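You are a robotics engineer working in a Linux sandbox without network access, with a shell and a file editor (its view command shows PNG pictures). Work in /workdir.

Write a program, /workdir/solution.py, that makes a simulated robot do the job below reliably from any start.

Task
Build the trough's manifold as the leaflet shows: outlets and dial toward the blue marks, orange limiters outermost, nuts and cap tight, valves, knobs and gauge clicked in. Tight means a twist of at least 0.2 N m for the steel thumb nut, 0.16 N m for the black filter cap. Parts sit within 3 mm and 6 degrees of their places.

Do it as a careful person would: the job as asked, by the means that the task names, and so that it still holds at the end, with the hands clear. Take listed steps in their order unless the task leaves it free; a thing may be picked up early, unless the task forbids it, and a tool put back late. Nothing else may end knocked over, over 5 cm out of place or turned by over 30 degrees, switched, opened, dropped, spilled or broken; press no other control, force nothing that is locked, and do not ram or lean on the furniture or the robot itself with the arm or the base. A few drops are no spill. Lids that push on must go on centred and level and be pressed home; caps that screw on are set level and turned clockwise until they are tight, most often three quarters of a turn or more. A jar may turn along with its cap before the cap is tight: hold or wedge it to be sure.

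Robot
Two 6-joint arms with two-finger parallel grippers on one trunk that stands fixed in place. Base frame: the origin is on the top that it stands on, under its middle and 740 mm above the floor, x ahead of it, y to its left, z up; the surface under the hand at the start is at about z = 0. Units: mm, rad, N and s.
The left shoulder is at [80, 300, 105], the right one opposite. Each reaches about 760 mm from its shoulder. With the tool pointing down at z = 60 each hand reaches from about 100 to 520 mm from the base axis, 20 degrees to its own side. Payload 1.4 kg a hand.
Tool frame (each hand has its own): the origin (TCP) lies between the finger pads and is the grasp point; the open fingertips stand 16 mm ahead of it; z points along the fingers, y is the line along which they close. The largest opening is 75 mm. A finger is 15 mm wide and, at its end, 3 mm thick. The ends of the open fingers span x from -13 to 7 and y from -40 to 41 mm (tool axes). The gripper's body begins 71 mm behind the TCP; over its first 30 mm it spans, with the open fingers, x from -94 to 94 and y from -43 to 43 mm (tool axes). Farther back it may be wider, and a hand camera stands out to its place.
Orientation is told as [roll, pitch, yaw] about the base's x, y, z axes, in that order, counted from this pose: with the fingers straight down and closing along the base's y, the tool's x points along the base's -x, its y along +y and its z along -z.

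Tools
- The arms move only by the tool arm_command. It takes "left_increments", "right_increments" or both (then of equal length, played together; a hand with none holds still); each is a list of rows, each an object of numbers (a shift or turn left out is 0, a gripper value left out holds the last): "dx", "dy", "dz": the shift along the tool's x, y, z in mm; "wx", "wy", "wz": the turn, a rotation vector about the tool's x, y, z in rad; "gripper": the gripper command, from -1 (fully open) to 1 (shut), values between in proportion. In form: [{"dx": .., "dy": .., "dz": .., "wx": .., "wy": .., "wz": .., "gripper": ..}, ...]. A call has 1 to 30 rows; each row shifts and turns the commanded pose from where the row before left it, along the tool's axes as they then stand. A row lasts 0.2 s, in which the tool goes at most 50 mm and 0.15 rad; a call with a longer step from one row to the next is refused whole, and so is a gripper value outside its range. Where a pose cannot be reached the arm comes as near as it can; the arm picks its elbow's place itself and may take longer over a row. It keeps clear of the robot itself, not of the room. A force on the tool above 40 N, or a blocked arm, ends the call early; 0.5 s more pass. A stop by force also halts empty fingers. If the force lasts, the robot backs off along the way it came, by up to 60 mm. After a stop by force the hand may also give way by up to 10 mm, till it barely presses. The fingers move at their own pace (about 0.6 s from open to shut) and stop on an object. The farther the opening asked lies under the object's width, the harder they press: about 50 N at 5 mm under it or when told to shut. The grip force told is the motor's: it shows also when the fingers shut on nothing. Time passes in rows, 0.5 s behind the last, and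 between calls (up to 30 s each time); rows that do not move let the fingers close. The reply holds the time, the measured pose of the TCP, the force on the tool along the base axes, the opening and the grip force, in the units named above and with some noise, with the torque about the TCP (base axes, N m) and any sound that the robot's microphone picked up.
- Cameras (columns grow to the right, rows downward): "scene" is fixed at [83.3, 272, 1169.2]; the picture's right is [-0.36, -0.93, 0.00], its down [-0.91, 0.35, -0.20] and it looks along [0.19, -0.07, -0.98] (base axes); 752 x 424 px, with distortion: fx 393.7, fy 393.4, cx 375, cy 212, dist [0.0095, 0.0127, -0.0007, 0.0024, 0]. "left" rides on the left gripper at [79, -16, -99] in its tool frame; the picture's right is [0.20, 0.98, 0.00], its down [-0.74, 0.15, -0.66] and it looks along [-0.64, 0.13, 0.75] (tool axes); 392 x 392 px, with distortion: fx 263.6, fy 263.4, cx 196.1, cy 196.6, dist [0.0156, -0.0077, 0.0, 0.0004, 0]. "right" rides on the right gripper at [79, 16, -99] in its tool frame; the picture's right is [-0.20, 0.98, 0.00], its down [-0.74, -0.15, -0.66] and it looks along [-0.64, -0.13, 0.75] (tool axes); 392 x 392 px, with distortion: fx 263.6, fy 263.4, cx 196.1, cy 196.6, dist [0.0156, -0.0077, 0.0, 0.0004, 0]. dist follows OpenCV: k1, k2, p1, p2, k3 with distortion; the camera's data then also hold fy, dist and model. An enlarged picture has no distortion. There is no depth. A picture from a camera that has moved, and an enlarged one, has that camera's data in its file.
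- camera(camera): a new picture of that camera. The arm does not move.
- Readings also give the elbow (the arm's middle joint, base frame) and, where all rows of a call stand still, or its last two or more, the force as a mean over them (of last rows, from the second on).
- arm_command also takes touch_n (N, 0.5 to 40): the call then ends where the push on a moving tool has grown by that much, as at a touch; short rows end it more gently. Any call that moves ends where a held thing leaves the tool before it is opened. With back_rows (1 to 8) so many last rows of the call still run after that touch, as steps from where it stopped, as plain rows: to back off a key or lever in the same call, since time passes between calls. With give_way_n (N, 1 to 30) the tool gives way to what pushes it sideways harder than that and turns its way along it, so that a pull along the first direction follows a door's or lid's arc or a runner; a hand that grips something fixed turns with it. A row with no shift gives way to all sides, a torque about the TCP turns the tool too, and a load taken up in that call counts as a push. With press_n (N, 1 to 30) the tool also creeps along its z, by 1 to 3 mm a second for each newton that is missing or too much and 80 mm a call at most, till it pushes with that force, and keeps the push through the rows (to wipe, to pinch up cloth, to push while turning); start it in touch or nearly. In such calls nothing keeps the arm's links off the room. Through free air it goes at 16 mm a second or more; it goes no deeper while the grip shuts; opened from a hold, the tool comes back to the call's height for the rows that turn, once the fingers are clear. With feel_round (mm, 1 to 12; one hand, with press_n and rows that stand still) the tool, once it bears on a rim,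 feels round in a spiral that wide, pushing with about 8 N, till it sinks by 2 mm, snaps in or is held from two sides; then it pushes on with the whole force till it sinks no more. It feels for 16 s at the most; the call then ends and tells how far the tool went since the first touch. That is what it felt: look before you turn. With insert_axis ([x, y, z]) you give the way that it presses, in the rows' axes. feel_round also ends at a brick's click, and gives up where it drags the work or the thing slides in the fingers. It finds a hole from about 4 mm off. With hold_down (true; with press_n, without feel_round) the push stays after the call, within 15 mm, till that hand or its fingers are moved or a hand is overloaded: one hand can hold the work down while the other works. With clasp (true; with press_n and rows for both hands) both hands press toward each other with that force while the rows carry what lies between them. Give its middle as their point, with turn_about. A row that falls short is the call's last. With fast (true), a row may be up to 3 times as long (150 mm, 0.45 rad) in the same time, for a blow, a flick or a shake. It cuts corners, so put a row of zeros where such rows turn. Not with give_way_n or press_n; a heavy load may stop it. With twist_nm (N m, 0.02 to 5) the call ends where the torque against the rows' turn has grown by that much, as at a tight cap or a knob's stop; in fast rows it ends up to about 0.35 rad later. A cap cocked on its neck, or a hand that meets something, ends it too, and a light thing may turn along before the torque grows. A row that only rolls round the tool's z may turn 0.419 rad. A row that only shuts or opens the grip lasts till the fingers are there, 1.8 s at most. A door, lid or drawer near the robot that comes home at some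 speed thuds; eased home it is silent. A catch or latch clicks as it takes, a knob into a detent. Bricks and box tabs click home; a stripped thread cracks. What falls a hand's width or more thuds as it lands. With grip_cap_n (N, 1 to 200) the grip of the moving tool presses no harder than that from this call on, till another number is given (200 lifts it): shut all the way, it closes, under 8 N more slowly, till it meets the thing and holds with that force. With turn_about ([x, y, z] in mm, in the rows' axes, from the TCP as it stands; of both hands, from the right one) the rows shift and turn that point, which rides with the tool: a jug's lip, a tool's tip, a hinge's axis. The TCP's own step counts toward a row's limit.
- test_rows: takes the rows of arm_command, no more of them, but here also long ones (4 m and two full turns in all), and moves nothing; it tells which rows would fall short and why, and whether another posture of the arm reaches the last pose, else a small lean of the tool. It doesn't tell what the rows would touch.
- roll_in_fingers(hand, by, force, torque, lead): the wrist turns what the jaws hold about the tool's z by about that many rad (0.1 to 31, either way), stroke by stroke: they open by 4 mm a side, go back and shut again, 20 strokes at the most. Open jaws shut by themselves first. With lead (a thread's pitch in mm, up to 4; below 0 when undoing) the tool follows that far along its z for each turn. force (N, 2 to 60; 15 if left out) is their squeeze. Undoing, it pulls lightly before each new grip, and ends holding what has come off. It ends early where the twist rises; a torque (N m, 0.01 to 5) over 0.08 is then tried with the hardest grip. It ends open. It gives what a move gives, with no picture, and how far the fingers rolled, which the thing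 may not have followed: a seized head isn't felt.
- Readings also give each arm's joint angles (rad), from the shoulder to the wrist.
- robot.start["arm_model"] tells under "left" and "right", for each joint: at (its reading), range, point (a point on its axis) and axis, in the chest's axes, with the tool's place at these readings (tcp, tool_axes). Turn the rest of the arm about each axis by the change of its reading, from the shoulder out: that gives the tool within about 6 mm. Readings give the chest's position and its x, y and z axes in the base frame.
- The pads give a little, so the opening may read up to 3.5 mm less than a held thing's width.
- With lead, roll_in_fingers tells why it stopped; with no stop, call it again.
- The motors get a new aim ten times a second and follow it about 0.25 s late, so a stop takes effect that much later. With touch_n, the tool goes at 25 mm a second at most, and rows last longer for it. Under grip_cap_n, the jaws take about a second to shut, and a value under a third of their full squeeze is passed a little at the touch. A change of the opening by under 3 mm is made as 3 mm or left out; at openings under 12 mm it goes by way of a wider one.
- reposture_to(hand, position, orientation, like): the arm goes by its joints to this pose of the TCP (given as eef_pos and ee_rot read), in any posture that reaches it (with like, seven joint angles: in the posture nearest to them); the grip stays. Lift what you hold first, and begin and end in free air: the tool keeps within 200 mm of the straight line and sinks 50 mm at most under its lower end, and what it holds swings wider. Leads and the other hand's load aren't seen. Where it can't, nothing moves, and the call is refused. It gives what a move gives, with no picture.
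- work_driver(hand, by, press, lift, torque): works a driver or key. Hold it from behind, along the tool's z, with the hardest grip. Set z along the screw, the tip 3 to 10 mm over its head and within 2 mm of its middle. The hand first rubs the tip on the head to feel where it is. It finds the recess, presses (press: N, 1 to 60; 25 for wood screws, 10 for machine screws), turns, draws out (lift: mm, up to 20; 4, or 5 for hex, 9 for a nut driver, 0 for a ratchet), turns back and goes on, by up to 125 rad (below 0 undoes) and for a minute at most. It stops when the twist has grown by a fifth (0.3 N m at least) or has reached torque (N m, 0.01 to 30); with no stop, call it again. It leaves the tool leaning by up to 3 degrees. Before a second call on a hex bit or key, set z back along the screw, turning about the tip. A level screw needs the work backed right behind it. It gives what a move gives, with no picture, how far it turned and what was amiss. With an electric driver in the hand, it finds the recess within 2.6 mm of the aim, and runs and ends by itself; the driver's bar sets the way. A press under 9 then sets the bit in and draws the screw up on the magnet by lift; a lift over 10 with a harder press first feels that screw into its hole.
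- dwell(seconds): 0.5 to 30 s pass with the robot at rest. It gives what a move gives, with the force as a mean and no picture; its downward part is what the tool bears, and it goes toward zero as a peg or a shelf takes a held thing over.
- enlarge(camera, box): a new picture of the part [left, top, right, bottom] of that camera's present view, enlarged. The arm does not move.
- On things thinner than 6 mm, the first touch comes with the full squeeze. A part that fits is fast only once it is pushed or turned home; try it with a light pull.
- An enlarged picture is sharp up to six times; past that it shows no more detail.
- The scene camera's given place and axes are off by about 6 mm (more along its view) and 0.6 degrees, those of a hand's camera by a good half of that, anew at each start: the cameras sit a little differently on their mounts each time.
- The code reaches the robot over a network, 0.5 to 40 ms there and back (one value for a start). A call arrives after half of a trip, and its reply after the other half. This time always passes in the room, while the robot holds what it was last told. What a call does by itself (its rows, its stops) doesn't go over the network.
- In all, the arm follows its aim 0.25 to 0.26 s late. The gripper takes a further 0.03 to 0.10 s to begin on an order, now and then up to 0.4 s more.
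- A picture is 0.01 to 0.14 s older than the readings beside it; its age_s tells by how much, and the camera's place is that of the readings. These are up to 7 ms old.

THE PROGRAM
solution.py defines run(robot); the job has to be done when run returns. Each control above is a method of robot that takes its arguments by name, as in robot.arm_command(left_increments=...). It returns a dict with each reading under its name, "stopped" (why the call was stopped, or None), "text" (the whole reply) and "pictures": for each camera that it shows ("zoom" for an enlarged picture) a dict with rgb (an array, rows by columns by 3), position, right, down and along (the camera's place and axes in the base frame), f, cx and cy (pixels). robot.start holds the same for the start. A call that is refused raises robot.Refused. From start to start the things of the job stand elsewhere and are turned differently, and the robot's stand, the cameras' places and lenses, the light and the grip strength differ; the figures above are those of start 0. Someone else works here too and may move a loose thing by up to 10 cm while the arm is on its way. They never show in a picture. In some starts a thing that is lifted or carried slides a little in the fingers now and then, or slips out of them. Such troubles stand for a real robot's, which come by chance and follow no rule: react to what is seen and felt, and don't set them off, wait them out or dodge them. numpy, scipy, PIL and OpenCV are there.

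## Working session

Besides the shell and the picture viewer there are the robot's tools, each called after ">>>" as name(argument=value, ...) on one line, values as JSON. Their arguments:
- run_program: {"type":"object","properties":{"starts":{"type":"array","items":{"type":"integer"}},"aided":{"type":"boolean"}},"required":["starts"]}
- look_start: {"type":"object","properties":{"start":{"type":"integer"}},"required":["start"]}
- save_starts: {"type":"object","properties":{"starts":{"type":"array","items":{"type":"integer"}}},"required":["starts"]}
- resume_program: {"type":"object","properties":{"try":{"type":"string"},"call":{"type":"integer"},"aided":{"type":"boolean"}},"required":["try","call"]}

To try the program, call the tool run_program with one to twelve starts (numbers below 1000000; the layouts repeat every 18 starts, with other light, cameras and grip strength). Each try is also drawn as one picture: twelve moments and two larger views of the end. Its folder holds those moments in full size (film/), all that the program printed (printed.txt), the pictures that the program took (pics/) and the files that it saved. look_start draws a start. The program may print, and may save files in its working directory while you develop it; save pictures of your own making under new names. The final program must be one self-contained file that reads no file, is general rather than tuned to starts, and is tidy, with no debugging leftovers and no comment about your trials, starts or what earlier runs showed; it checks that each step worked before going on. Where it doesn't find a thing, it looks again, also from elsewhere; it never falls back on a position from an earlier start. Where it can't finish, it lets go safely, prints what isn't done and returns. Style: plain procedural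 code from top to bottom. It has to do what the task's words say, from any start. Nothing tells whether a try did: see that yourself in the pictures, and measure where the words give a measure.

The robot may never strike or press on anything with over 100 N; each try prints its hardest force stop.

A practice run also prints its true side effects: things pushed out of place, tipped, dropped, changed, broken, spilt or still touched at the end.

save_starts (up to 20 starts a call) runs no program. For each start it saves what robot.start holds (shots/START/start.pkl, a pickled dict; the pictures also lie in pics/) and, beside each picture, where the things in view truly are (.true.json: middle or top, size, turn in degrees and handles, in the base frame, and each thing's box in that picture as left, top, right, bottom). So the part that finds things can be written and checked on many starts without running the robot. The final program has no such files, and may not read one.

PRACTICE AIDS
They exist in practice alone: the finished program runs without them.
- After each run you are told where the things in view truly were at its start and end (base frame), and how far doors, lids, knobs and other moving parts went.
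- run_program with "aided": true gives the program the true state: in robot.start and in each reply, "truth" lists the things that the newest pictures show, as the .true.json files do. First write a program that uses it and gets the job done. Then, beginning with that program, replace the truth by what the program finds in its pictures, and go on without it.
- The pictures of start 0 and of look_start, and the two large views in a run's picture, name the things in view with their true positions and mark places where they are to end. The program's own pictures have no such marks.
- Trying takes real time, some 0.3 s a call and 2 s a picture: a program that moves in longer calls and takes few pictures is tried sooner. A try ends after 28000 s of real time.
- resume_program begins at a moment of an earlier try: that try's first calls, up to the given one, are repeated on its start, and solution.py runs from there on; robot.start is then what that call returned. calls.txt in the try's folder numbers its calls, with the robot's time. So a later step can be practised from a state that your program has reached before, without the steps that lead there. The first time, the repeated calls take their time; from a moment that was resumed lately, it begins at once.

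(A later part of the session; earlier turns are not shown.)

```bash
cd /workdir; cat src/p6*.py
```

```text
# ---------------------------------------------------------------- surveying the bench

CELL = 2.5
GRID = np.stack(np.meshgrid(np.arange(-80, 740, CELL), np.arange(-780, 960, CELL), [0], indexing="ij"), -1)[:, :, 0]
KINDS_BY_COLOUR = {"blue": ["knob"], "green": ["limiter"], "orange": ["limiter"],
                   "grey": ["valve", "nut", "filter"], "black": ["cap", "gauge"]}


def free_pixels(view):
    """A picture that is 1 where no finger is in the way."""
    u, v = np.meshgrid(np.arange(4, 392, 8), np.arange(4, 392, 8))
    rays = np.dstack([(np.dstack([u, v]) - view.centre) / view.f, np.ones(u.shape)])
    free = ~behind_fingers(view, view.p + 300 * rays @ view.R.T, 4)
    return cv2.resize(free.astype(np.float32), (392, 392))


def colours_at(view, points):
    """A view's colours at a grid of points, and where the view shows these well."""
    pixels, rays = project(view, points), points - view.p
    shown = in_picture(view, pixels) & (rays @ view.R[:, 2] > 50) & (-unit(rays)[..., 2] > 0.5)
    shown &= sample(free_pixels(view), pixels) > 0.9
    maps = colours_of(view.arm, sample(cv2.GaussianBlur(view.rgb, (0, 0), 0.7), pixels))
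    return {colour: share * shown for colour, share in maps.items()}, shown.astype(np.float32)


def colour_votes(colours, points):
    """From 1 where all photos show one of these colours at a point to -1 where none does."""
    coloured, seen = 0, 0
    for view in world.photos:
        place_view(view)
        maps, shown = colours_at(view, points)
        coloured, seen = coloured + sum(maps[colour] for colour in colours), seen + shown
    return np.float32((2 * coloured - seen) / (seen + 0.2))


def stencil(test, size):
    """A mask on the grid's cells, size mm to each side, from a test of x and y."""
    x, y = np.meshgrid(*[np.arange(-size, size + 1, CELL)] * 2, indexing="ij")
    return test(x, y).astype(np.float32)


def find_bar(colours, height, half_size, yaws):
    """The place and yaw at which a bar of these colours best fits the photos so far, and how well."""
    signed = colour_votes(colours, GRID + height * Z)
    best = []
    for yaw in np.radians(yaws):
        def outlined(margin):
            return stencil(lambda x, y: (abs(x * np.cos(yaw) + y * np.sin(yaw)) < half_size[0] + margin)
                           & (abs(y * np.cos(yaw) - x * np.sin(yaw)) < half_size[1] + margin), 260)
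        inner, band = outlined(0), outlined(35) - outlined(0)
        score = cv2.filter2D(signed, -1, inner / inner.sum() - band / band.sum(), borderType=cv2.BORDER_CONSTANT)
        best.append((score.max(), GRID.reshape(-1, 3)[score.argmax()], rot(2, yaw)))
    return max(best, key=lambda found: found[0])


def find_board():
    """The long grey board with bare wood round it."""
    colours = ["grey", "blue"] + ["brass"] * (world.pipe is not None and world.pipe.placed)
    score, middle, R = find_bar(colours, BOARD_TOP, (52.5, 200), np.arange(-30, 31, 1.5))
    if score < 0.7:
        raise Trouble("the board was not found")
    world.board = Record(p=middle + R @ [8.2, 0, BOARD_TOP], R=R, in_doubt=False)


def find_bench():
    """Takes the workplace's axes from the board, and finds where the leaflet stands behind it."""
    world.bench = Record(p=world.board.p * [1, 1, 0], R=world.board.R)
    z, y = np.meshgrid(np.arange(8, 50, 3), np.arange(-400, 401, 2), indexing="ij")
    points = np.dstack([LEAFLET_FOOT + LEAFLET_LEAN * z, y, z]) @ world.bench.R.T + world.bench.p
    votes = np.convolve(colour_votes(["grey", "blue"], points).mean(0), np.ones(LEAFLET_HALF + 1), "same")
    world.leaflet_y = y[0, votes.argmax()]


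def first_look():
    """Looks about from a safe height."""
    for arm in world.arms:
        glide(arm, line_to(arm, arm.p + 25 * Z, turn(-0.1 * Y) @ arm.R), opening=0)
        for yaw in (-0.9, 0, 0.9):
            R = rot(2, yaw * arm.side) @ rot(1, -0.2) @ DOWN
            travel(arm, solve(arm, arm.base + [215, 0, 325] + R @ TOOL, R))
            world.photos.append(photo(arm))
        park(arm)
    find_board()
    find_bench()


def on_bench(points):
    """Whether a loose part could lie at these points."""
    x, y, _ = np.moveaxis((points - world.bench.p) @ world.bench.R, -1, 0)
    behind_leaflet = (x > LEAFLET_FOOT + 10) & (abs(y - world.leaflet_y) < LEAFLET_HALF - 15)
    at_the_dryer = (y < -535) & (x > -25)
    return (points[..., 0] > -45) & (x < 395) & (y > -610) & (y < 560) & ~behind_leaflet & ~at_the_dryer


def viewpoints(arm, count):
    """Random free postures that hold the camera over the bench, looking down."""
    q = world.random.uniform([-2.2, -1.0, BENT, 0.2, -0.9, -2.0], [2.2, 1.3, 2.6, 1.45, 0.9, 2.0], (count, 6))
    p, R = tool_pose(arm, q)
    eye, look = p + R @ arm.mount_p, R @ arm.mount_R[:, 2]
    q = q[(eye[:, 2] > 170) & (eye[:, 2] < 380) & (look[:, 2] < -0.72) & (joint_margin(arm, q) > 0.03)]
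    return q[clearance(arm, q, 0) > 30]


def would_show(arm, q, points):
    """For each posture and each point, whether the camera would see it well."""
    p, R = tool_pose(arm, q)
    eye = p + R @ arm.mount_p
    rays = points - eye[:, None]
    x, y, z = np.moveaxis(rays @ (R @ arm.mount_R), -1, 0)
    shown = (np.maximum(abs(x), abs(y)) < 0.62 * z) & (abs(x) > 0.7 * (y + 0.3 * z)) & (y < 0.28 * z)
    shown &= (length(rays) < 460) & (-unit(rays)[..., 2] > 0.62)
    tall = [b for b in obstacles() if b[5] > 60]
    middles, radii = arm_balls(arm, q, 0)
    for share in (0.15, 0.4, 0.7):
        i, j = np.nonzero(shown)
        between = points[j] - share * rays[i, j]
        shown[i, j] = (block_gaps(between, tall) > 0) & (length(between[:, None] - middles[i, -5:]) > 50).all(1)
    return shown


def resting_poses(kind, middle, tilt, height):
    """The poses in which a part may rest at a tilt with its middle at a height over a point."""
    yaws = np.arange(0, 360, 15 if 0 < tilt < 180 or kind == "pipe" else 360)
    turns = rot(2, np.radians(yaws)) @ rot(1, np.radians(tilt))
    if kind == "gauge" and tilt != 90:
        turns = turns @ ON_RIM
    return [(np.r_[middle[:2], height] - R[:, 2] * SIZES[kind][0] / 2, R) for R in turns]


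def spots(view):
    """Where the view shows a small patch of a part's colour: (strength, colour, place), strongest first.

    A black patch must be in sight all round, since only its stem tells the gauge from the cap.
    """
    maps, shown = colours_at(view, GRID + 13 * Z)
    allowed = on_bench(GRID) & (shown > 0)
    for arm in world.arms:
        allowed &= (abs(GRID - arm.told.base)[..., :2] > [30, 90]).any(-1)
    found = []
    for colour in KINDS_BY_COLOUR:
        inner, outer = {"blue": (14, 27), "grey": (9, 26), "black": (16, 32)}.get(colour, (7, 18))
        disc = stencil(lambda x, y: np.hypot(x, y) <= inner, 40)
        sides = []
        for way in np.arange(6) * np.pi / 3:
            arc = stencil(lambda x, y: (abs(np.hypot(x, y) - outer) <= 5) & (abs(wrap(np.arctan2(y, x) - way)) < 0.6), 40)
            sides.append(cv2.filter2D(maps[colour], -1, arc / arc.sum()))
        score = cv2.filter2D(maps[colour], -1, disc / disc.sum()) - np.sort(sides, 0)[-3:].mean(0)
        peaks = (score == cv2.dilate(score, np.ones((15, 15)))) & (score > 0.42) & allowed
        if colour == "black":
            peaks &= cv2.erode(shown, stencil(lambda x, y: np.hypot(x, y) <= 29, 30).astype(np.uint8)) > 0
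        found += [(score[i, j], colour, GRID[i, j] + 13 * Z) for i, j in np.argwhere(peaks)]
    return sorted(found, key=lambda spot: -spot[0])


def middle_of(kind, p, R):
    return p + R[:, 2] * SIZES[kind][0] / 2


def with_stem(view, fit, spread):
    """A gauge's fit, turned about its round head to where the brass stem shows."""
    head, turns = fit.p + 42 * fit.R[:, 2], fit.R @ rot(0, np.arange(36) * np.pi / 18)
    pixels = project(view, head - np.arange(24, 41, 4)[:, None, None] * turns[:, :, 2])
    brass = (sample(colours_of(view.arm, view.rgb)["brass"], pixels) * in_picture(view, pixels)).mean(0)
    brass = (2 * brass + np.roll(brass, 1) + np.roll(brass, -1)) / 4
    R = turns[brass.argmax()]
    fit = find_shape(view, SHAPES["gauge"], [(head - 42 * R[:, 2], R)], 2, spread)
    fit.colour = min(fit.colour, brass.max())
    return fit


def net_count(fit):
    """How many more of a fit's outline points were met than missed."""
    return fit.count * (2 - 1 / (fit.share + 1e-6))


def identify(view, kinds, place, doubt, any_way):
    """The best fit of a part of these kinds that rests near a place: in a usual way or, having fallen, in any."""
    fits, ground = [], ground_under(place) if any_way else 0
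    spread = [15, 15, 2 + doubt, 0.03 + doubt / 200, 0.03 + doubt / 200, 0.3]
    for kind in kinds:
        ways = [find_shape(view, SHAPES[kind], resting_poses(kind, place, tilt, ground + height), 12 + doubt, spread)
                for tilt, height in RESTING[kind][:None if any_way else 3 if kind == "valve" else 1]]
        ways = [with_stem(view, fit, spread) for fit in ways] if kind == "gauge" else ways
        fits.append(max(ways, key=lambda fit: net_count(fit) + 6 * (fit is ways[0])))
        fits[-1].kind = kind
    return max(fits, key=lambda fit: net_count(fit) * (0.5 + fit.colour))


# ---------------------------------------------------------------- learning the arms' errors

def is_clear(fit):
    return fit.share > 0.55 and fit.colour > 0.3 and fit.count > 45


def tilt_of(R):
    return np.degrees(np.arccos(R[2, 2].clip(-1, 1)))


def note_sighting(view, fit, colour, any_way):
    """Keeps a part that was seen at rest."""
    tilt, height = min(RESTING[fit.kind], key=lambda rest: abs(rest[0] - tilt_of(fit.R)))
    height += ground_under(middle_of(fit.kind, fit.p, fit.R)) if any_way else 0
    world.sightings.append(Record(
        arm=view.arm, read=view.read, kind=fit.kind, colour=colour, height=height, tilt=tilt,
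        landmark=tilt == RESTING[fit.kind][0][0] and abs(tilt - tilt_of(fit.R)) < 10,
        seen=(middle_of(fit.kind, fit.p, fit.R) - view.p) @ view.R, R=view.R.T @ fit.R,
        weight=fit.share * (0.5 + fit.colour) * fit.count ** 0.5))


def sighted_pose(sighting):
    """Where a sighting puts its part, by what is now known of the arm."""
    eye, axes = camera_pose(sighting.arm, sighting.read)
    ray, R = axes @ sighting.seen, axes @ sighting.R
    return eye + ray * (sighting.height - eye[2]) / ray[2] - R[:, 2] * SIZES[sighting.kind][0] / 2, R


def calibrate(within):
    """Fits both arms' errors so that all sightings of a part, up to within mm apart, agree."""
    sightings = [s for arm in world.arms for s in world.sightings if s.arm is arm and s.landmark]
    if not sightings:
        return
    reads = [np.reshape([s.read for s in sightings if s.arm is arm], (-1, 6)) for arm in world.arms]
    seen, seen_axes, height, tilt, kind = (np.array([getattr(s, key) for s in sightings])
                                           for key in ("seen", "R", "height", "tilt", "kind"))
    far = length(seen)

    def placed(x):
        errors = ERROR_MEAN + ERROR_SPREAD * x.reshape(2, -1)
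        poses = [camera_pose(arm, q, e) for arm, q, e in zip(world.arms, reads, errors)]
        p, R = (np.concatenate(both) for both in zip(*poses))
        rays = apply(R, seen)
        scale = (height - p[:, 2]) / rays[:, 2]
        return (p + rays * scale[:, None])[:, :2], scale, apply(R, seen_axes[..., 2])

    def misses(x):
        ground, scale, axes = placed(x)
        lean = np.where(tilt[:, None] == 0, axes[:, :2], (axes[:, 2:] - np.cos(np.radians(tilt))[:, None]) * [1, 0])
        apart = (ground - same @ ground) / (0.2 + far[:, None] / 600)
        return np.r_[apart.ravel(), (scale - 1) / 0.005, lean.ravel() / 0.02]

    def costs(x):
        miss = misses(x)
        return np.r_[np.sign(miss) * np.sqrt(4 * np.log1p(miss ** 2 / 4)), x]

    x = np.ravel([(arm.errors - ERROR_MEAN) / ERROR_SPREAD for arm in world.arms])
    for rough, reach in ((True, within), (False, within), (False, min(within, 8))):
        ground = placed(x)[0]
        same = (length(ground[:, None] - ground) < reach) & (kind[:, None] == kind)
        same = same / far ** 2 / (same / far ** 2).sum(1, keepdims=True)
        x = least_squares((lambda x: np.r_[misses(x) / 5, x]) if rough else costs, x,
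                          loss="soft_l1" if rough else "linear", ftol=1e-4, max_nfev=15).x
    for arm, own in zip(world.arms, x.reshape(2, -1)):
        set_errors(arm, ERROR_MEAN + ERROR_SPREAD * own)
        locate(arm)


# ---------------------------------------------------------------- finding all parts

NEEDED = {("nut", "grey"): 2, ("filter", "grey"): 1, ("cap", "black"): 1, ("limiter", "orange"): 2,
          ("limiter", "green"): 2, ("valve", "grey"): 4, ("knob", "blue"): 4, ("gauge", "black"): 1}


def is_known(point):
    """Whether the pipe or another part is known to lie at a point."""
    return any(block_gaps(point, part_blocks(part)) < 3 if part.kind == "pipe"
               else length((middle_of(part.kind, part.p, part.R) - point)[:2]) < 12
               for part in world.parts if part.p is not None)


def look_about(arm, sought=None):
    """Takes a photo, and a close-up of each spot in it that may be a part, or the sought part."""
    view = photo(arm)
    world.photos.append(view)
    practised = sought or sum(s.arm is arm and s.landmark for s in world.sightings) >= 10
    places = [(colour, place) for _, colour, place in spots(view)
              if not sought or colour == sought.colour and not is_known(place)]
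    for colour, place in places[:10]:
        close = close_up(arm, place, 50 if colour == "black" else 38)
        fit = identify(close, KINDS_BY_COLOUR[colour], place, 5 if practised else 20, bool(sought))
        if is_clear(fit):
            note_sighting(close, fit, colour, bool(sought))


def bench_cells(middle, radius):
    cells = GRID[4::10, 4::10].reshape(-1, 3)
    return cells[on_bench(cells) & (length(cells - middle) < radius)] + 10 * Z


def forget_looks():
    for arm in world.arms:
        arm.looks = []


def sweep(arm, cells, count, sought=None):
    """Looks at these points of the bench from up to count postures, above all at those not yet seen."""
    q, chosen = viewpoints(arm, 12000), []
    shows, wanted = would_show(arm, q, cells), 0.2 ** would_show(arm, np.reshape(arm.looks, (-1, 6)), cells).sum(0)
    for _ in range(min(count, len(q))):
        best = (shows @ wanted).argmax()
        if shows[best].any():
            chosen.append(q[best])
            wanted[shows[best]] *= 0.2
            shows[best] = False
    while chosen:
        goal = chosen.pop(int(np.argmin([abs(posture - arm.q).max() for posture in chosen])))
        try:
            travel(arm, goal, opening=0)
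        except Trouble:
            continue
        rest(0.5)
        arm.looks.append(goal)
        look_about(arm, sought)
        if not sought:
            calibrate(22)


def loose_parts(kind, colour):
    return [part for part in world.parts if (part.kind, part.colour) == (kind, colour) and not part.placed]


def gather_parts():
    """Joins the sightings into parts, the best attested first."""
    poses = [sighted_pose(s) for s in world.sightings]
    middles = np.reshape([middle_of(s.kind, *pose) for s, pose in zip(world.sightings, poses)], (-1, 3))
    labels = [(s.kind, s.colour) for s in world.sightings]
    weights = np.array([s.weight for s in world.sightings])
    apart = length(middles[:, None] - middles)
    support = ((apart < 8) & np.array([[a == b for a in labels] for b in labels])) @ weights
    world.parts, taken = [], []
    for i in np.lexsort((-weights, -support.round(3))):
        if (apart[i, taken] > 17).all():
            taken.append(i)
            if len(loose_parts(*labels[i])) < NEEDED[labels[i]]:
                world.parts.append(Record(kind=labels[i][0], colour=labels[i][1], placed=False))
                note_rest(world.parts[-1], *poses[i])
                trace("part", *labels[i], world.parts[-1].p, round(tilt_of(poses[i][1])), round(support[i]))


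def survey():
    """Finds the board and the parts, and learns the arms' errors on the way."""
    first_look()
    forget_looks()
    for count in (10, 6, 6):
        for arm in world.arms:
            sweep(arm, bench_cells(arm.base, 2000), count)
            find_board()
            find_bench()
        gather_parts()
        if len(world.parts) == sum(NEEDED.values()):
            break
    for (kind, colour), count in [*NEEDED.items(), (("pipe", "brass"), 1)]:
        while len(loose_parts(kind, colour)) < count:
            trace("missing", kind, colour)
            world.parts.append(Record(kind=kind, colour=colour, p=None, last=world.bench.p, placed=False))
    world.pipe = world.parts[-1]
    measure_board()
    find_bench()
    find_pipe()


def photos_of(form, p, R, count):
    """The photos that show most of a placed shape."""
    for view in world.photos:
        place_view(view)
        view.range = length(p - view.p)
    return sorted(world.photos, key=lambda view: -len(outline(view, form, p, R)[0]) / view.range)[:count]


def fit_in_photos(views, form, p, R):
    """A flat-lying shape's pose that suits all these photos, and the share of its outline that they show."""
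    spread = [6, 6, 2, 0.005, 0.005, 0.03]
    fits = [find_shape(view, form, [(p, R)], 9, spread) for view in views]
    weights = np.array([fit.count * fit.share ** 2 + 1e-6 for fit in fits])
    middle = np.average([fit.p for fit in fits], 0, weights)
    yaw = heading(np.average([fit.R[:, 0] for fit in fits], 0, weights))
    share = sum(fit.count for fit in fits) / sum(fit.count / (fit.share + 1e-6) + 5 for fit in fits)
    return Record(p=np.r_[middle[:2], p[2]], R=rot(2, yaw), share=share)


def find_pipe():
    """Finds the long brass bar, then which way round it lies and which socket is which."""
    score, p, R = find_bar(["brass"], 30, (15, 165), np.arange(-90, 90, 2))
    if score < 0.5:
        raise Trouble("the pipe was not found")
    form, fits = SHAPES["pipe"], []
    views = photos_of(form, p, R, 5)
    for way in (0, np.pi):
        poses = [(p, R @ rot(2, way + yaw)) for yaw in np.arange(-0.08, 0.09, 0.02)]
        first = max((find_shape(view, form, poses, 30, [20, 20, 2, 0.005, 0.005, 0.05]) for view in views[:2]),
                    key=lambda fit: fit.share)
        fits += [fit_in_photos(views, form, (first.p + shift * first.R[:, 1]) * [1, 1, 0], first.R)
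                 for shift in (-46, 0, 46)]
    best = max(fits, key=lambda fit: fit.share)
    trace("pipe", [round(float(fit.share), 2) for fit in fits], best.p)
    note_rest(world.pipe, best.p, best.R)


def measure_board():
    board, form = world.board, SHAPES["board"]
    fit = fit_in_photos(photos_of(form, board.p, board.R, 6), form, board.p, board.R)
    trace("board", fit.p, fit.R[:, 0] * 1000, fit.share)
    board.p, board.R = fit.p, fit.R


def look_at(point, distance, from_way):
    """Brings a hand's camera to where it has a free look at a point. Returns that arm."""
    count, options = 1500, []
    for arm in world.arms:
        uniform = world.random.uniform
        R = rot(2, uniform(-np.pi, np.pi, count)) @ rot(1, uniform(-0.8, 0.4, count))
        R = R @ rot(0, uniform(-0.6, 0.6, count)) @ DOWN
        rays = unit(apply(R @ arm.mount_R, uniform([-0.3, -0.5, 1], [0.3, -0.25, 1], (count, 3))))
        far = distance * np.exp(abs(world.random.normal(0, 0.35, count)))
        q, gap = room_for(arm, point - rays * far[:, None] - R @ arm.mount_p, R, arm.width, load_balls(arm))
        costs = far / distance + 0.15 * abs(q - arm.q).max(1) + 0.5 * is_parked(arm)
        costs += length(rays + from_way)
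        free = np.flatnonzero((gap > 20) & (joint_margin(arm, q) > 0.04) & (q[:, 2] > BENT) & (rays[:, 2] < -0.55))
        free = free[would_show(arm, q[free], point[None])[:, 0]]
        options += [(costs[i], arm, q[i]) for i in free]
    for _, arm, q in sorted(options, key=lambda option: option[0])[:8]:
        try:
            travel(arm, q)
        except Trouble:
            continue
        rest(0.5)
        return arm
    raise Trouble("no camera can get a look at a place")
```

```bash
cd /workdir; cat src/p7*.py src/p8*.py
```

```text
# ---------------------------------------------------------------- choosing grips

# For each kind: its width in the fingers, the squeeze, and how far up it the fingertips end from above.
GRIPS = {"limiter": (15.7, 25, 9), "knob": (35, 50, 4), "cap": (37, 24, 13), "filter": (19, 20, 26),
         "valve": (24, 50, 13), "nut": (25, 45, 19.5), "gauge": (40, 50, 34), "pipe": (24.6, 50, 31)}
# How far up its axis the fingers cross a part that lies, and how far past the axis their tips go.
CROSSING = {"limiter": (12, 2), "knob": (10, 4), "cap": (18, 5.5), "filter": (28, 3),
            "valve": (19, 5.5), "nut": (27.5, 5.5), "gauge": (42, 5.5)}
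GAUGE_THICK, HOVER = 21.4, 42


def grip(point, lean, depth, width, cost, frame=np.eye(3)):
    """The tool's pose in a part's axes, its fingertips by depth past a point; lean 0 comes from above."""
    R = frame @ rot(1, -np.radians(lean)) @ DOWN
    return Record(p=point + R[:, 2] * (depth - 16), R=R, width=width, least=width, play=16, cost=cost)


def flipped(grips):
    """The grips, and the same with the camera on the other side."""
    return grips + [Record(**dict(vars(g), R=g.R @ rot(2, np.pi))) for g in grips]


def grips_for(part):
    """The grips that suit the way in which a part rests."""
    kind, (width, _, tips), tall = part.kind, GRIPS[part.kind], SIZES[part.kind][0]
    if kind == "pipe":
        return [grip(np.array([0, OUTLET_Y[0], tips + abs(lean) / 7]), lean, 0, width,
                     0.9 * np.sin(yaw) ** 2 + abs(lean) / 60, rot(2, yaw))
                for yaw in np.radians(np.arange(0, 360, 15)) for lean in (0, -12, -24, 12, 24)]
    if is_upright(part.R):
        return [grip((tips + 5 + 5.5 * np.sin(np.radians(abs(lean)))) * Z, lean, 5, width, abs(lean) / 25)
                for lean in (0, -10, -20, -30, -38, -45, 10, 20, 30, 38, 45, 52)]
    crossing, depth = CROSSING[kind]
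    if is_upright(-part.R):
        width = 15 if kind == "nut" else width
        return flipped([grip((tall - crossing) * Z, lean, depth, width, 0) for lean in range(115, 156, 5)])
    if kind == "gauge" and abs(part.R[2, 1]) > 0.7:
        return flipped([grip(crossing * Z, lean, depth, GAUGE_THICK, 0, ON_RIM.T) for lean in range(35, 130, 5)])
    grips = [grip(crossing * Z, lean, depth, width, 0) for lean in range(35, 130, 5)]
    if kind == "gauge":
        grips += [grip(crossing * Z, lean, depth, width, 0.1, rot(0, spin))
                  for lean in range(45, 136, 15) for spin in (-0.9, -0.45, 0.45, 0.9)]
    else:
        grips += [grip(tall / 2 * Z, lean, 4.5, tall, 0.6, rot(0, np.pi / 2)) for lean in range(38, 143, 13)]
    return flipped(grips)


def rough_grips(part, count=6000):
    """Random pinches from any side, which hold a part well enough to get it out of a tight place."""
    uniform, tall = world.random.uniform, SIZES[part.kind][0]
    turns = rot(2, uniform(-np.pi, np.pi, count)) @ rot(1, uniform(-1.3, 1.3, count))
    turns = part.R.T @ turns @ rot(0, uniform(-0.6, 0.6, count)) @ DOWN
    points, grips = edges_of(SHAPES[part.kind], 99 * Z, 4)[0], []
    for R, (height, depth, spare) in zip(turns, uniform([0.15 * tall, 0, 0], [0.9 * tall, 5, 8], (count, 3))):
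        across, skew = (points - height * Z) @ R[:, 1], min(abs(R[2, 1]), 1.5 * length(R[:2, 1]))
        p = height * Z + R[:, 1] * (across.max() + across.min()) / 2 + R[:, 2] * (depth - 16)
        grips.append(Record(p=p, R=R, width=np.ceil((np.ptp(across) + spare) / 2) * 2, least=10, play=7,
                            cost=2 * skew ** 2 + (5 - depth) / 12 + (8 - spare) / 16 + abs(height / tall - 0.6)))
    return grips


def is_upright(R):
    return R[2, 2] > 0.8


def has_fallen_over(part):
    """Whether a part has to be set on the bench another way up before it can be used."""
    return is_upright(-part.R) or RESTING[part.kind][0][0] == 0 and not is_upright(part.R)


def spun(p, R, step=10):
    """A pose, turned about its own z in steps, with no cost for any of them."""
    turns = R @ rot(2, np.radians(np.arange(0, 360, step)))
    return Record(p=np.tile(p, (len(turns), 1)), R=turns, cost=np.zeros(len(turns)))


def only(p, R):
    return Record(p=p[None], R=R[None], cost=np.zeros(1))


def same_poses(part):
    """The poses that can't be told from the part's own."""
    if part.kind in ("pipe", "gauge"):
        return only(part.p, part.R)
    if abs(part.R[2, 2]) > 0.8:
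        return spun(part.p, part.R)
    spins = np.array([0, -0.18, 0.18, -0.36, 0.36])
    return Record(p=np.tile(part.p, (5, 1)), R=part.R @ rot(2, spins), cost=1.5 * abs(spins))


def merits(arm, part, poses, grips, play):
    """For each pose of a part and each grip: how well the arm can come down to it, from above 0 to 3.

    After setbacks chance has a say in it, so that other grips get their turn.
    """
    merit = np.zeros((len(poses.p), len(grips)))
    for width in {g.width for g in grips}:
        some = [i for i, g in enumerate(grips) if g.width == width]
        p = poses.p[:, None] + apply(poses.R[:, None], [grips[i].p for i in some])
        R = poses.R[:, None] @ np.array([grips[i].R for i in some])
        q = solve(arm, p, R)
        margin = joint_margin(arm, q)
        good = margin > 0.025
        if good.any():
            q = np.linspace(q[good], over(arm, q[good], HOVER), 3)
            gap = clearance(arm, q, width + play, skip=[part]).min(0)
            room = clearance(arm, q[0] - SHOULDER_JOINT * 0.02, width + play + 8, skip=[part])
            value = 1 + np.minimum(margin[good] / 0.25, 1) + np.clip(np.minimum(room / 9, gap / 2.5), 0, 1)
            merit[np.ix_(np.arange(len(p)), some)] += np.bincount(np.flatnonzero(good), value * (gap > 0.8),
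                                                                  good.size).reshape(good.shape)
    costs = poses.cost[:, None] + [g.cost for g in grips]
    costs = costs + world.unrest * (world.random.random(merit.shape) + world.random.random() - 0.5)
    return np.where(merit > 0, np.maximum(merit - costs, 0.01), 0)


def best_move(arm, part, starts, goals, grips):
    """The best way for an arm to take a part from one of the starts to one of the goals, or None."""
    taking = merits(arm, part, starts, grips, grips[0].play)
    usable = np.argsort(-taking.max(0))[:min(taking.any(0).sum(), 120)]
    if not len(usable):
        return None
    taking, grips = taking[:, usable], [grips[i] for i in usable]
    setting = merits(arm, part, goals, grips, 8)
    if is_upright(goals.R[0]) and not is_upright(starts.R[0]):
        setting *= [abs(g.R[2, 1]) < 0.01 for g in grips]
    if goals.p[0, 2] > BOARD_TOP and part.kind in ("nut", "limiter"):
        setting *= np.interp([unit(g.p + g.R @ arm.mount_p)[2] for g in grips], [0.35, 0.6], [0.4, 1])
    merit = np.minimum(taking.max(0), setting.max(0)) * (0.7 + 0.05 * (taking.max(0) + setting.max(0)))
    if not merit.any():
        return None
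    g = merit.argmax()
    i, j = taking[:, g].argmax(), setting[:, g].argmax()
    return Record(arm=arm, part=part, grip=grips[g], merit=merit[g],
                  start=(starts.p[i], starts.R[i]), goal=(goals.p[j], goals.R[j]))


def best_of(moves):
    return max(filter(None, moves), key=lambda move: move.merit, default=None)


def direct_move(part, goals):
    return best_of(best_move(arm, part, same_poses(part), goals, grips_for(part)) for arm in world.arms)


def free_spots(part):
    """Points of the bench with room for a part, the roomiest first."""
    points = GRID[::8, ::8].reshape(-1, 3)
    points = points[on_bench(points) & (points[:, 0] > 130)]
    room = np.minimum(block_gaps(points + 5 * Z, obstacles([part])), room_gaps(points + 99 * Z))
    room = np.minimum(room, 70) - 0.12 * abs(np.min([length(points - arm.base) for arm in world.arms], 0) - 310)
    spots = []
    for i in np.argsort(-room):
        if room[i] > 22 and all(length(points[i] - spot) > 55 for spot in spots):
            spots.append(points[i])
    return spots


def rough_move(part):
    """A move that only gets a part out onto open bench, the same way up as it is, or None."""
    middle, grips = middle_of(part.kind, part.p, part.R), rough_grips(part)
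    spots, turns = np.array(free_spots(part)[:10]), rot(2, np.arange(6) * np.pi / 3)
    places = spots[:, None] + apply(turns, part.p - middle * [1, 1, 0] - ground_under(middle) * Z)
    goals = Record(p=places.reshape(-1, 3), R=np.tile(turns @ part.R, (len(spots), 1, 1)),
                   cost=np.arange(6 * len(spots)) / 200)
    return best_of(best_move(arm, part, only(part.p, part.R), goals, grips) for arm in world.arms)


def relay_move(part, goals):
    """A move to a free spot on the bench from which the part can then be taken on, or None.

    A part that has fallen over is turned by nearly a quarter turn, and drops the rest of the way by itself.
    """
    starts, grips, best, ways = same_poses(part), grips_for(part), None, RESTING[part.kind]
    able = [(arm, [g for g, fits in zip(grips, merits(arm, part, starts, grips, 16).any(0)) if fits])
            for arm in world.arms]
    tilt, height = ways[0]
    if has_fallen_over(part):
        tilt, height = (100, ways[1][1] + 4) if is_upright(-part.R) else (12, height + 3)
    for count, spot in enumerate(free_spots(part)[:40]):
        for p, R in resting_poses(part.kind, spot, tilt, height)[::2]:
            staged = Record(**dict(vars(part), p=p, R=R))
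            move = best_of(best_move(arm, part, starts, same_poses(staged), some) for arm, some in able if some)
            if move and (best is None or move.merit > best.merit):
                world.parts[:] = [staged if other is part else other for other in world.parts]
                onward = move if is_upright(-part.R) else direct_move(staged, goals)
                world.parts[:] = [part if other is staged else other for other in world.parts]
                if onward:
                    move.merit = min(move.merit, onward.merit)
                    best = best_of([best, move])
        if best and best.merit > 2 - count / 20:
            break
    return best


# ---------------------------------------------------------------- taking parts

def levelled(R):
    """A lying part's axes, turned about its z so that its x points down."""
    return R @ rot(2, heading(-R[2]))


def note_rest(part, p, R):
    """Keeps where a part rests on the bench."""
    if part.kind == "pipe":
        R = rot(2, heading(R[:, 0]))
    elif abs(R[2, 2]) > 0.95 and part.kind != "gauge":
        R = np.eye(3) if R[2, 2] > 0 else DOWN
    elif part.kind == "gauge" and abs(R[2, 1]) > 0.7:
        R = levelled(R) @ ON_RIM
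    elif abs(R[2, 2]) < 0.8:
        R = levelled(R)
    part.p, part.R, part.seat, part.trusted = p, R, None, False


def close_up_of(arm, kind, p, R, spare):
    if kind == "pipe":
        return close_up(arm, p + R @ [0, OUTLET_Y[0], 40], 110)
    return close_up(arm, middle_of(kind, p, R), length(SIZES[kind]) / 2 + spare)


def seen_at(arm, kind, p, R, within=8, covers=(), height_doubt=1.5):
    """The fit of a part in a close-up of the pose at which it is expected."""
    view = close_up_of(arm, kind, p, R, 6 + within)
    tilt = 0.012 if abs(R[2, 2]) > 0.95 else 0.04
    fit = find_shape(view, SHAPES[kind], [(p, R)], within, [6, 6, height_doubt, tilt, tilt, 0.1], covers)
    trace("  see", kind, fit.p - p, round(fit.share, 2), round(fit.colour, 2), round(fit.count))
    return fit


def lose(part, last):
    """Notes that a part is somewhere near the place where it last was."""
    part.p, part.last = None, last * [1, 1, 0]


def photograph(point):
    """Takes new photos of the bench round a point."""
    world.photos = []
    forget_looks()
    for arm in world.arms:
        sweep(arm, bench_cells(point, 300), 4, world.pipe)


def search(part):
    """Looks for a part that is not where it was, first near that place, then all over. Tells whether it is found."""
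    if part.kind == "pipe":
        photograph(part.last)
        find_pipe()
        return True
    forget_looks()
    near, far = sorted(world.arms, key=lambda arm: length(arm.base - part.last))
    for arm, radius, count in [(near, 40, 2), (far, 40, 1), (near, 200, 4), (far, 200, 3),
                               (near, 2000, 12), (far, 2000, 12)]:
        world.sightings = []
        sweep(arm, bench_cells(part.last, radius), count, part)
        for sighting in sorted(world.sightings, key=lambda s: -s.weight):
            p, R = sighted_pose(sighting)
            if sighting.kind == part.kind and not is_known(middle_of(part.kind, p, R)):
                trace("  found", part.kind, p, sighting.tilt, [(s.tilt, round(s.weight)) for s in world.sightings])
                note_rest(part, p, R)
                return True
    return False


def gripped(pose, grip):
    """The tool's pose for a grip on a part at a pose."""
    return pose[0] + pose[1] @ grip.p, pose[1] @ grip.R


def come_near(arm, p, R, opening=None):
    """Takes the hand to a little way before a pose, from where its camera sees what lies there."""
    backs = np.array([p - back * R[:, 2] + lift * Z for back, lift in ((42, 4), (30, 16), (15, 30))])
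    q, gap = room_for(arm, backs, R, max(arm.width, opening or 0), load_balls(arm))
    q = q[(gap > 3) & (joint_margin(arm, q) > 0.01)]
    travel(arm, q[0] if len(q) else over(arm, solve(arm, p, R), HOVER), opening)
    rest(0.5)


def come_down(arm, p, R):
    poise(arm, p, R, 8, 2)
    sink(arm, p[2])
    trace("  down", (arm.p - p) @ R)


def shut_on(arm, part, width, least=None):
    """Shuts the fingers and checks that they have met something of that width, or at least so wide."""
    set_opening(arm, 0, GRIPS[part.kind][1])
    trace("  gripped", part.kind, arm.width, arm.squeeze)
    if not (least or width) - 4 < arm.width + 1.5 < width + 4:
        raise Trouble("the fingers missed the %s" % part.kind)


def take(move):
    """Looks at a part from near by, grips it and lifts it."""
    arm, part, grip = move.arm, move.part, move.grip
    trace(part.kind, arm.name, round(move.merit, 1), part.p, round(tilt_of(part.R)), round(tilt_of(move.goal[1])), round(tilt_of(-move.start[1] @ move.grip.R)), round(tilt_of(-move.goal[1] @ move.grip.R)), world.reply["t"])
    come_near(arm, *gripped(move.start, grip), grip.width + grip.play)
    fit = seen_at(arm, part.kind, part.p, part.R)
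    if not is_clear(fit):
        lose(part, part.p)
        raise Trouble("the %s is not where it had been" % part.kind)
    before = part.R
    note_rest(part, fit.p, fit.R)
    start = part.p, part.R @ before.T @ move.start[1]
    come_down(arm, *gripped(start, grip))
    lose(part, part.p)
    shut_on(arm, part, grip.width, grip.least)
    arm.held = Record(part=part, p=(start[0] - arm.p) @ arm.R, R=arm.R.T @ start[1],
                      width=arm.width, grip=grip, origin=start)
    rise(arm, HOVER)
    rest(0.5)
    measure_held(arm)


def held_pose(arm):
    return arm.p + arm.R @ arm.held.p, arm.R @ arm.held.R


def hand_pose(arm, p, R):
    """The tool's pose that puts the held part at a pose."""
    R = R @ arm.held.R.T
    return p - R @ arm.held.p, R


def is_empty(arm):
    return arm.width < 0.5 * arm.held.width


def measure_held(arm):
    """Sees how the part sits in the fingers, in which it may have slid or turned. Tells whether it showed."""
    held, kind = arm.held, arm.held.part.kind
    if is_empty(arm):
        raise Trouble("the %s slipped out of the fingers" % kind)
    view = close_up_of(arm, kind, *held_pose(arm), 12)
    view.p, view.R = (view.p - view.tool_p) @ view.tool_R, view.tool_R.T @ view.R
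    view.tool_p, view.tool_R = np.zeros(3), np.eye(3)
    spread = [3, 3, 3, 0.03, 0.06, 0.03]
    fit = find_shape(view, SHAPES[kind], [(held.p, held.R)], 6, spread)
    if fit.share < 0.7:
        turns = rot(1, np.arange(-0.6, 0.61, 0.15))
        slid = find_shape(view, SHAPES[kind], [(12 * Z + T @ (held.p - 12 * Z), T @ held.R) for T in turns], 14, spread)
        fit = slid if slid.share > fit.share + 0.08 else fit
    trace("  held", fit.p - held.p, (turn_vector(fit.R @ held.R.T) * 1000).round(), round(fit.share, 2), round(fit.count), arm.width)
    if fit.share > 0.45:
        held.p, held.R = fit.p, fit.R
    return fit.share > 0.45


# ---------------------------------------------------------------- setting parts down

def let_go(arm, spare=11):
    """Opens the fingers a little and goes up."""
    if arm.held:
        part = arm.held.part
        part.p, part.R = held_pose(arm)
    if arm.squeeze > 4:
        set_opening(arm, min(arm.width + spare, 75))
    arm.held = None
    rise(arm, HOVER)
    rest(0.5)


def lay_down(arm, p, R):
    """Sets the held part on the bench, where it may roll and so has to be looked for anew."""
    part, planned = arm.held.part, gripped((p, R), arm.held.grip)
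    travel(arm, over(arm, solve(arm, *planned), HOVER))
    rest(0.5)
    measure_held(arm)
    hand_p, hand_R = hand_pose(arm, p, R)
    if room_for(arm, hand_p[None], hand_R, arm.width + 8, skip=[part])[1][0] < -2:
        hand_p, hand_R = planned
    poise(arm, hand_p, hand_R, 8, 5)
    sink(arm, hand_p[2] - 1.5, tries=2)
    let_go(arm, 15)
    lose(part, part.p)


def fetch(parts, goals):
    """Gets one of these parts into a hand that can take it to one of the goals. Returns that move."""
    for _ in range(6):
        found = [part for part in parts if part.p is not None or search(part)]
        move = best_of(direct_move(part, goals) for part in found if not has_fallen_over(part))
        relay = None
        if move is None or move.merit < 1.5:
            relay = best_of(relay_move(part, goals) for part in ([move.part] if move else found))
        if move is None and relay is None:
            relay = best_of(rough_move(part) for part in found)
        if relay and (move is None or relay.merit > move.merit + 0.3):
            take(relay)
            lay_down(relay.arm, *relay.goal)
        elif move:
            take(move)
            return move
        else:
            break
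    raise Trouble("no %s can be taken to its place" % parts[0].kind)


# ---------------------------------------------------------------- setting parts in

# For each kind: how far past the rim of its site the hand takes it, and the depth that shows it to be in.
DEPTHS = {"pipe": (24, 18), "nut": (10, 7.5), "filter": (18, 12), "cap": (4.5, 3.8),
          "limiter": (6, 4.3), "valve": (6, 4.3), "knob": (8, 5.5), "gauge": (6, 4.3)}


def assembly(with_board=False):
    """All that has been set on the board and can be seen, as (shape, p, R)."""
    built = [(SHAPES[part.kind], part.p, part.R) for part in world.parts if part.placed and part.kind != "limiter"]
    return built + [(SHAPES["board"], world.board.p, world.board.R)] * with_board


def site_at(y, z):
    """A point on the line through the studs, with the shape of the things round it."""
    point, R = on_board(0, y, z), world.board.R
    things = assembly(with_board=y in LUG_Y or not world.pipe.placed)
    form = joined([(form, (p - point) @ R, R.T @ axes) for form, p, axes in things], 200)
    return Record(form=form, p=point, R=R, expected=point, doubt=5, radius=52, feet=np.zeros((1, 3)))


def measure_site(arm, site, cover):
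    """Corrects a site's pose by a close-up, to agree with where this hand is taken to be. Tells whether it is known."""
    view = close_up(arm, site.p, site.radius)
    spread = [site.doubt, site.doubt, min(site.doubt, 2), 0.005, 0.005, 0.007]
    fit = find_shape(view, site.form, [(site.expected, world.board.R)], 2 * site.doubt, spread, [cover])
    trace("  site", fit.p - site.p, (turn_vector(fit.R @ site.R.T) * 1000).round(), round(fit.share, 2), round(fit.count))
    if fit.share > 0.45 and fit.count * fit.share > 14:
        site.p, site.R = fit.p, fit.R
        if site.doubt > 1:
            site.expected, site.doubt = fit.p, 1
    return site.doubt == 1


def find_site(arm, site, cover):
    if not measure_site(arm, site, cover):
        world.board.in_doubt = True
        raise Trouble("the board is not where it had been")


def depths_in(arm, site):
    """How far each foot of the held part has gone below a site."""
    p, R = held_pose(arm)
    return (site.p - p + site.feet @ (site.R - R).T)[:, 2]


def rock(arm):
    """Turns the held pipe to and fro about the upright, so that a lug that bears on its stud slips over it."""
    turns = rot(2, 0.09 * np.sin(np.arange(1, 25) * np.pi / 6) * np.linspace(0.6, 1, 24))
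    glide(arm, solve(arm, arm.p, turns @ arm.R), push=0.7 * WEIGHTS["pipe"])


def stir(arm):
    """Slides the held part round on a rim under a light push, so that it drops in."""
    angles = np.arange(1, 25) * np.pi / 4
    way = apply(rot(2, angles), X) * 5 * np.sin(angles / 6)[:, None]
    glide(arm, solve(arm, arm.p + way, arm.R), push=2.5)


def lower_in(arm, site, depth):
    """Lowers the held part by depth into a site, as far as it goes lightly. Returns the depth reached."""
    entry = min(depth, 6)
    sink(arm, arm.p[2] + depths_in(arm, site).mean() - entry, tries=2)
    trace("  entry", depths_in(arm, site))
    if depths_in(arm, site).min() > 3 and depth > entry + 1:
        glide(arm, line_to(arm, arm.p + (depths_in(arm, site).mean() - depth) * Z, step=4), push=1, stride=5)
        trace("  depth", depths_in(arm, site))
    return depths_in(arm, site).min()


def set_in(arm, site, R):
    """Lowers the held part into a site, and tries anew where it stays on the rim."""
    kind = arm.held.part.kind
    depth, needed = DEPTHS[kind]
    come_near(arm, *hand_pose(arm, site.p, R))
    for offset in (0, 0, 2 * X, -2 * X, 2 * Y, -2 * Y):
        for within in (4, 1):
            if not measure_held(arm):
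                raise Trouble("the %s sits badly in the fingers" % kind)
            find_site(arm, site, (SHAPES[kind], *held_pose(arm)))
            poise(arm, *hand_pose(arm, site.p + offset, site.R @ world.board.R.T @ R), 7, within)
        if lower_in(arm, site, depth) > needed:
            return
        trace("  stir")
        rock(arm) if kind == "pipe" else stir(arm)
        if lower_in(arm, site, depth) > needed:
            return
        rise(arm, 14 + depths_in(arm, site).max())
        needed -= 0.3
    raise Trouble("the %s does not go in" % kind)
```

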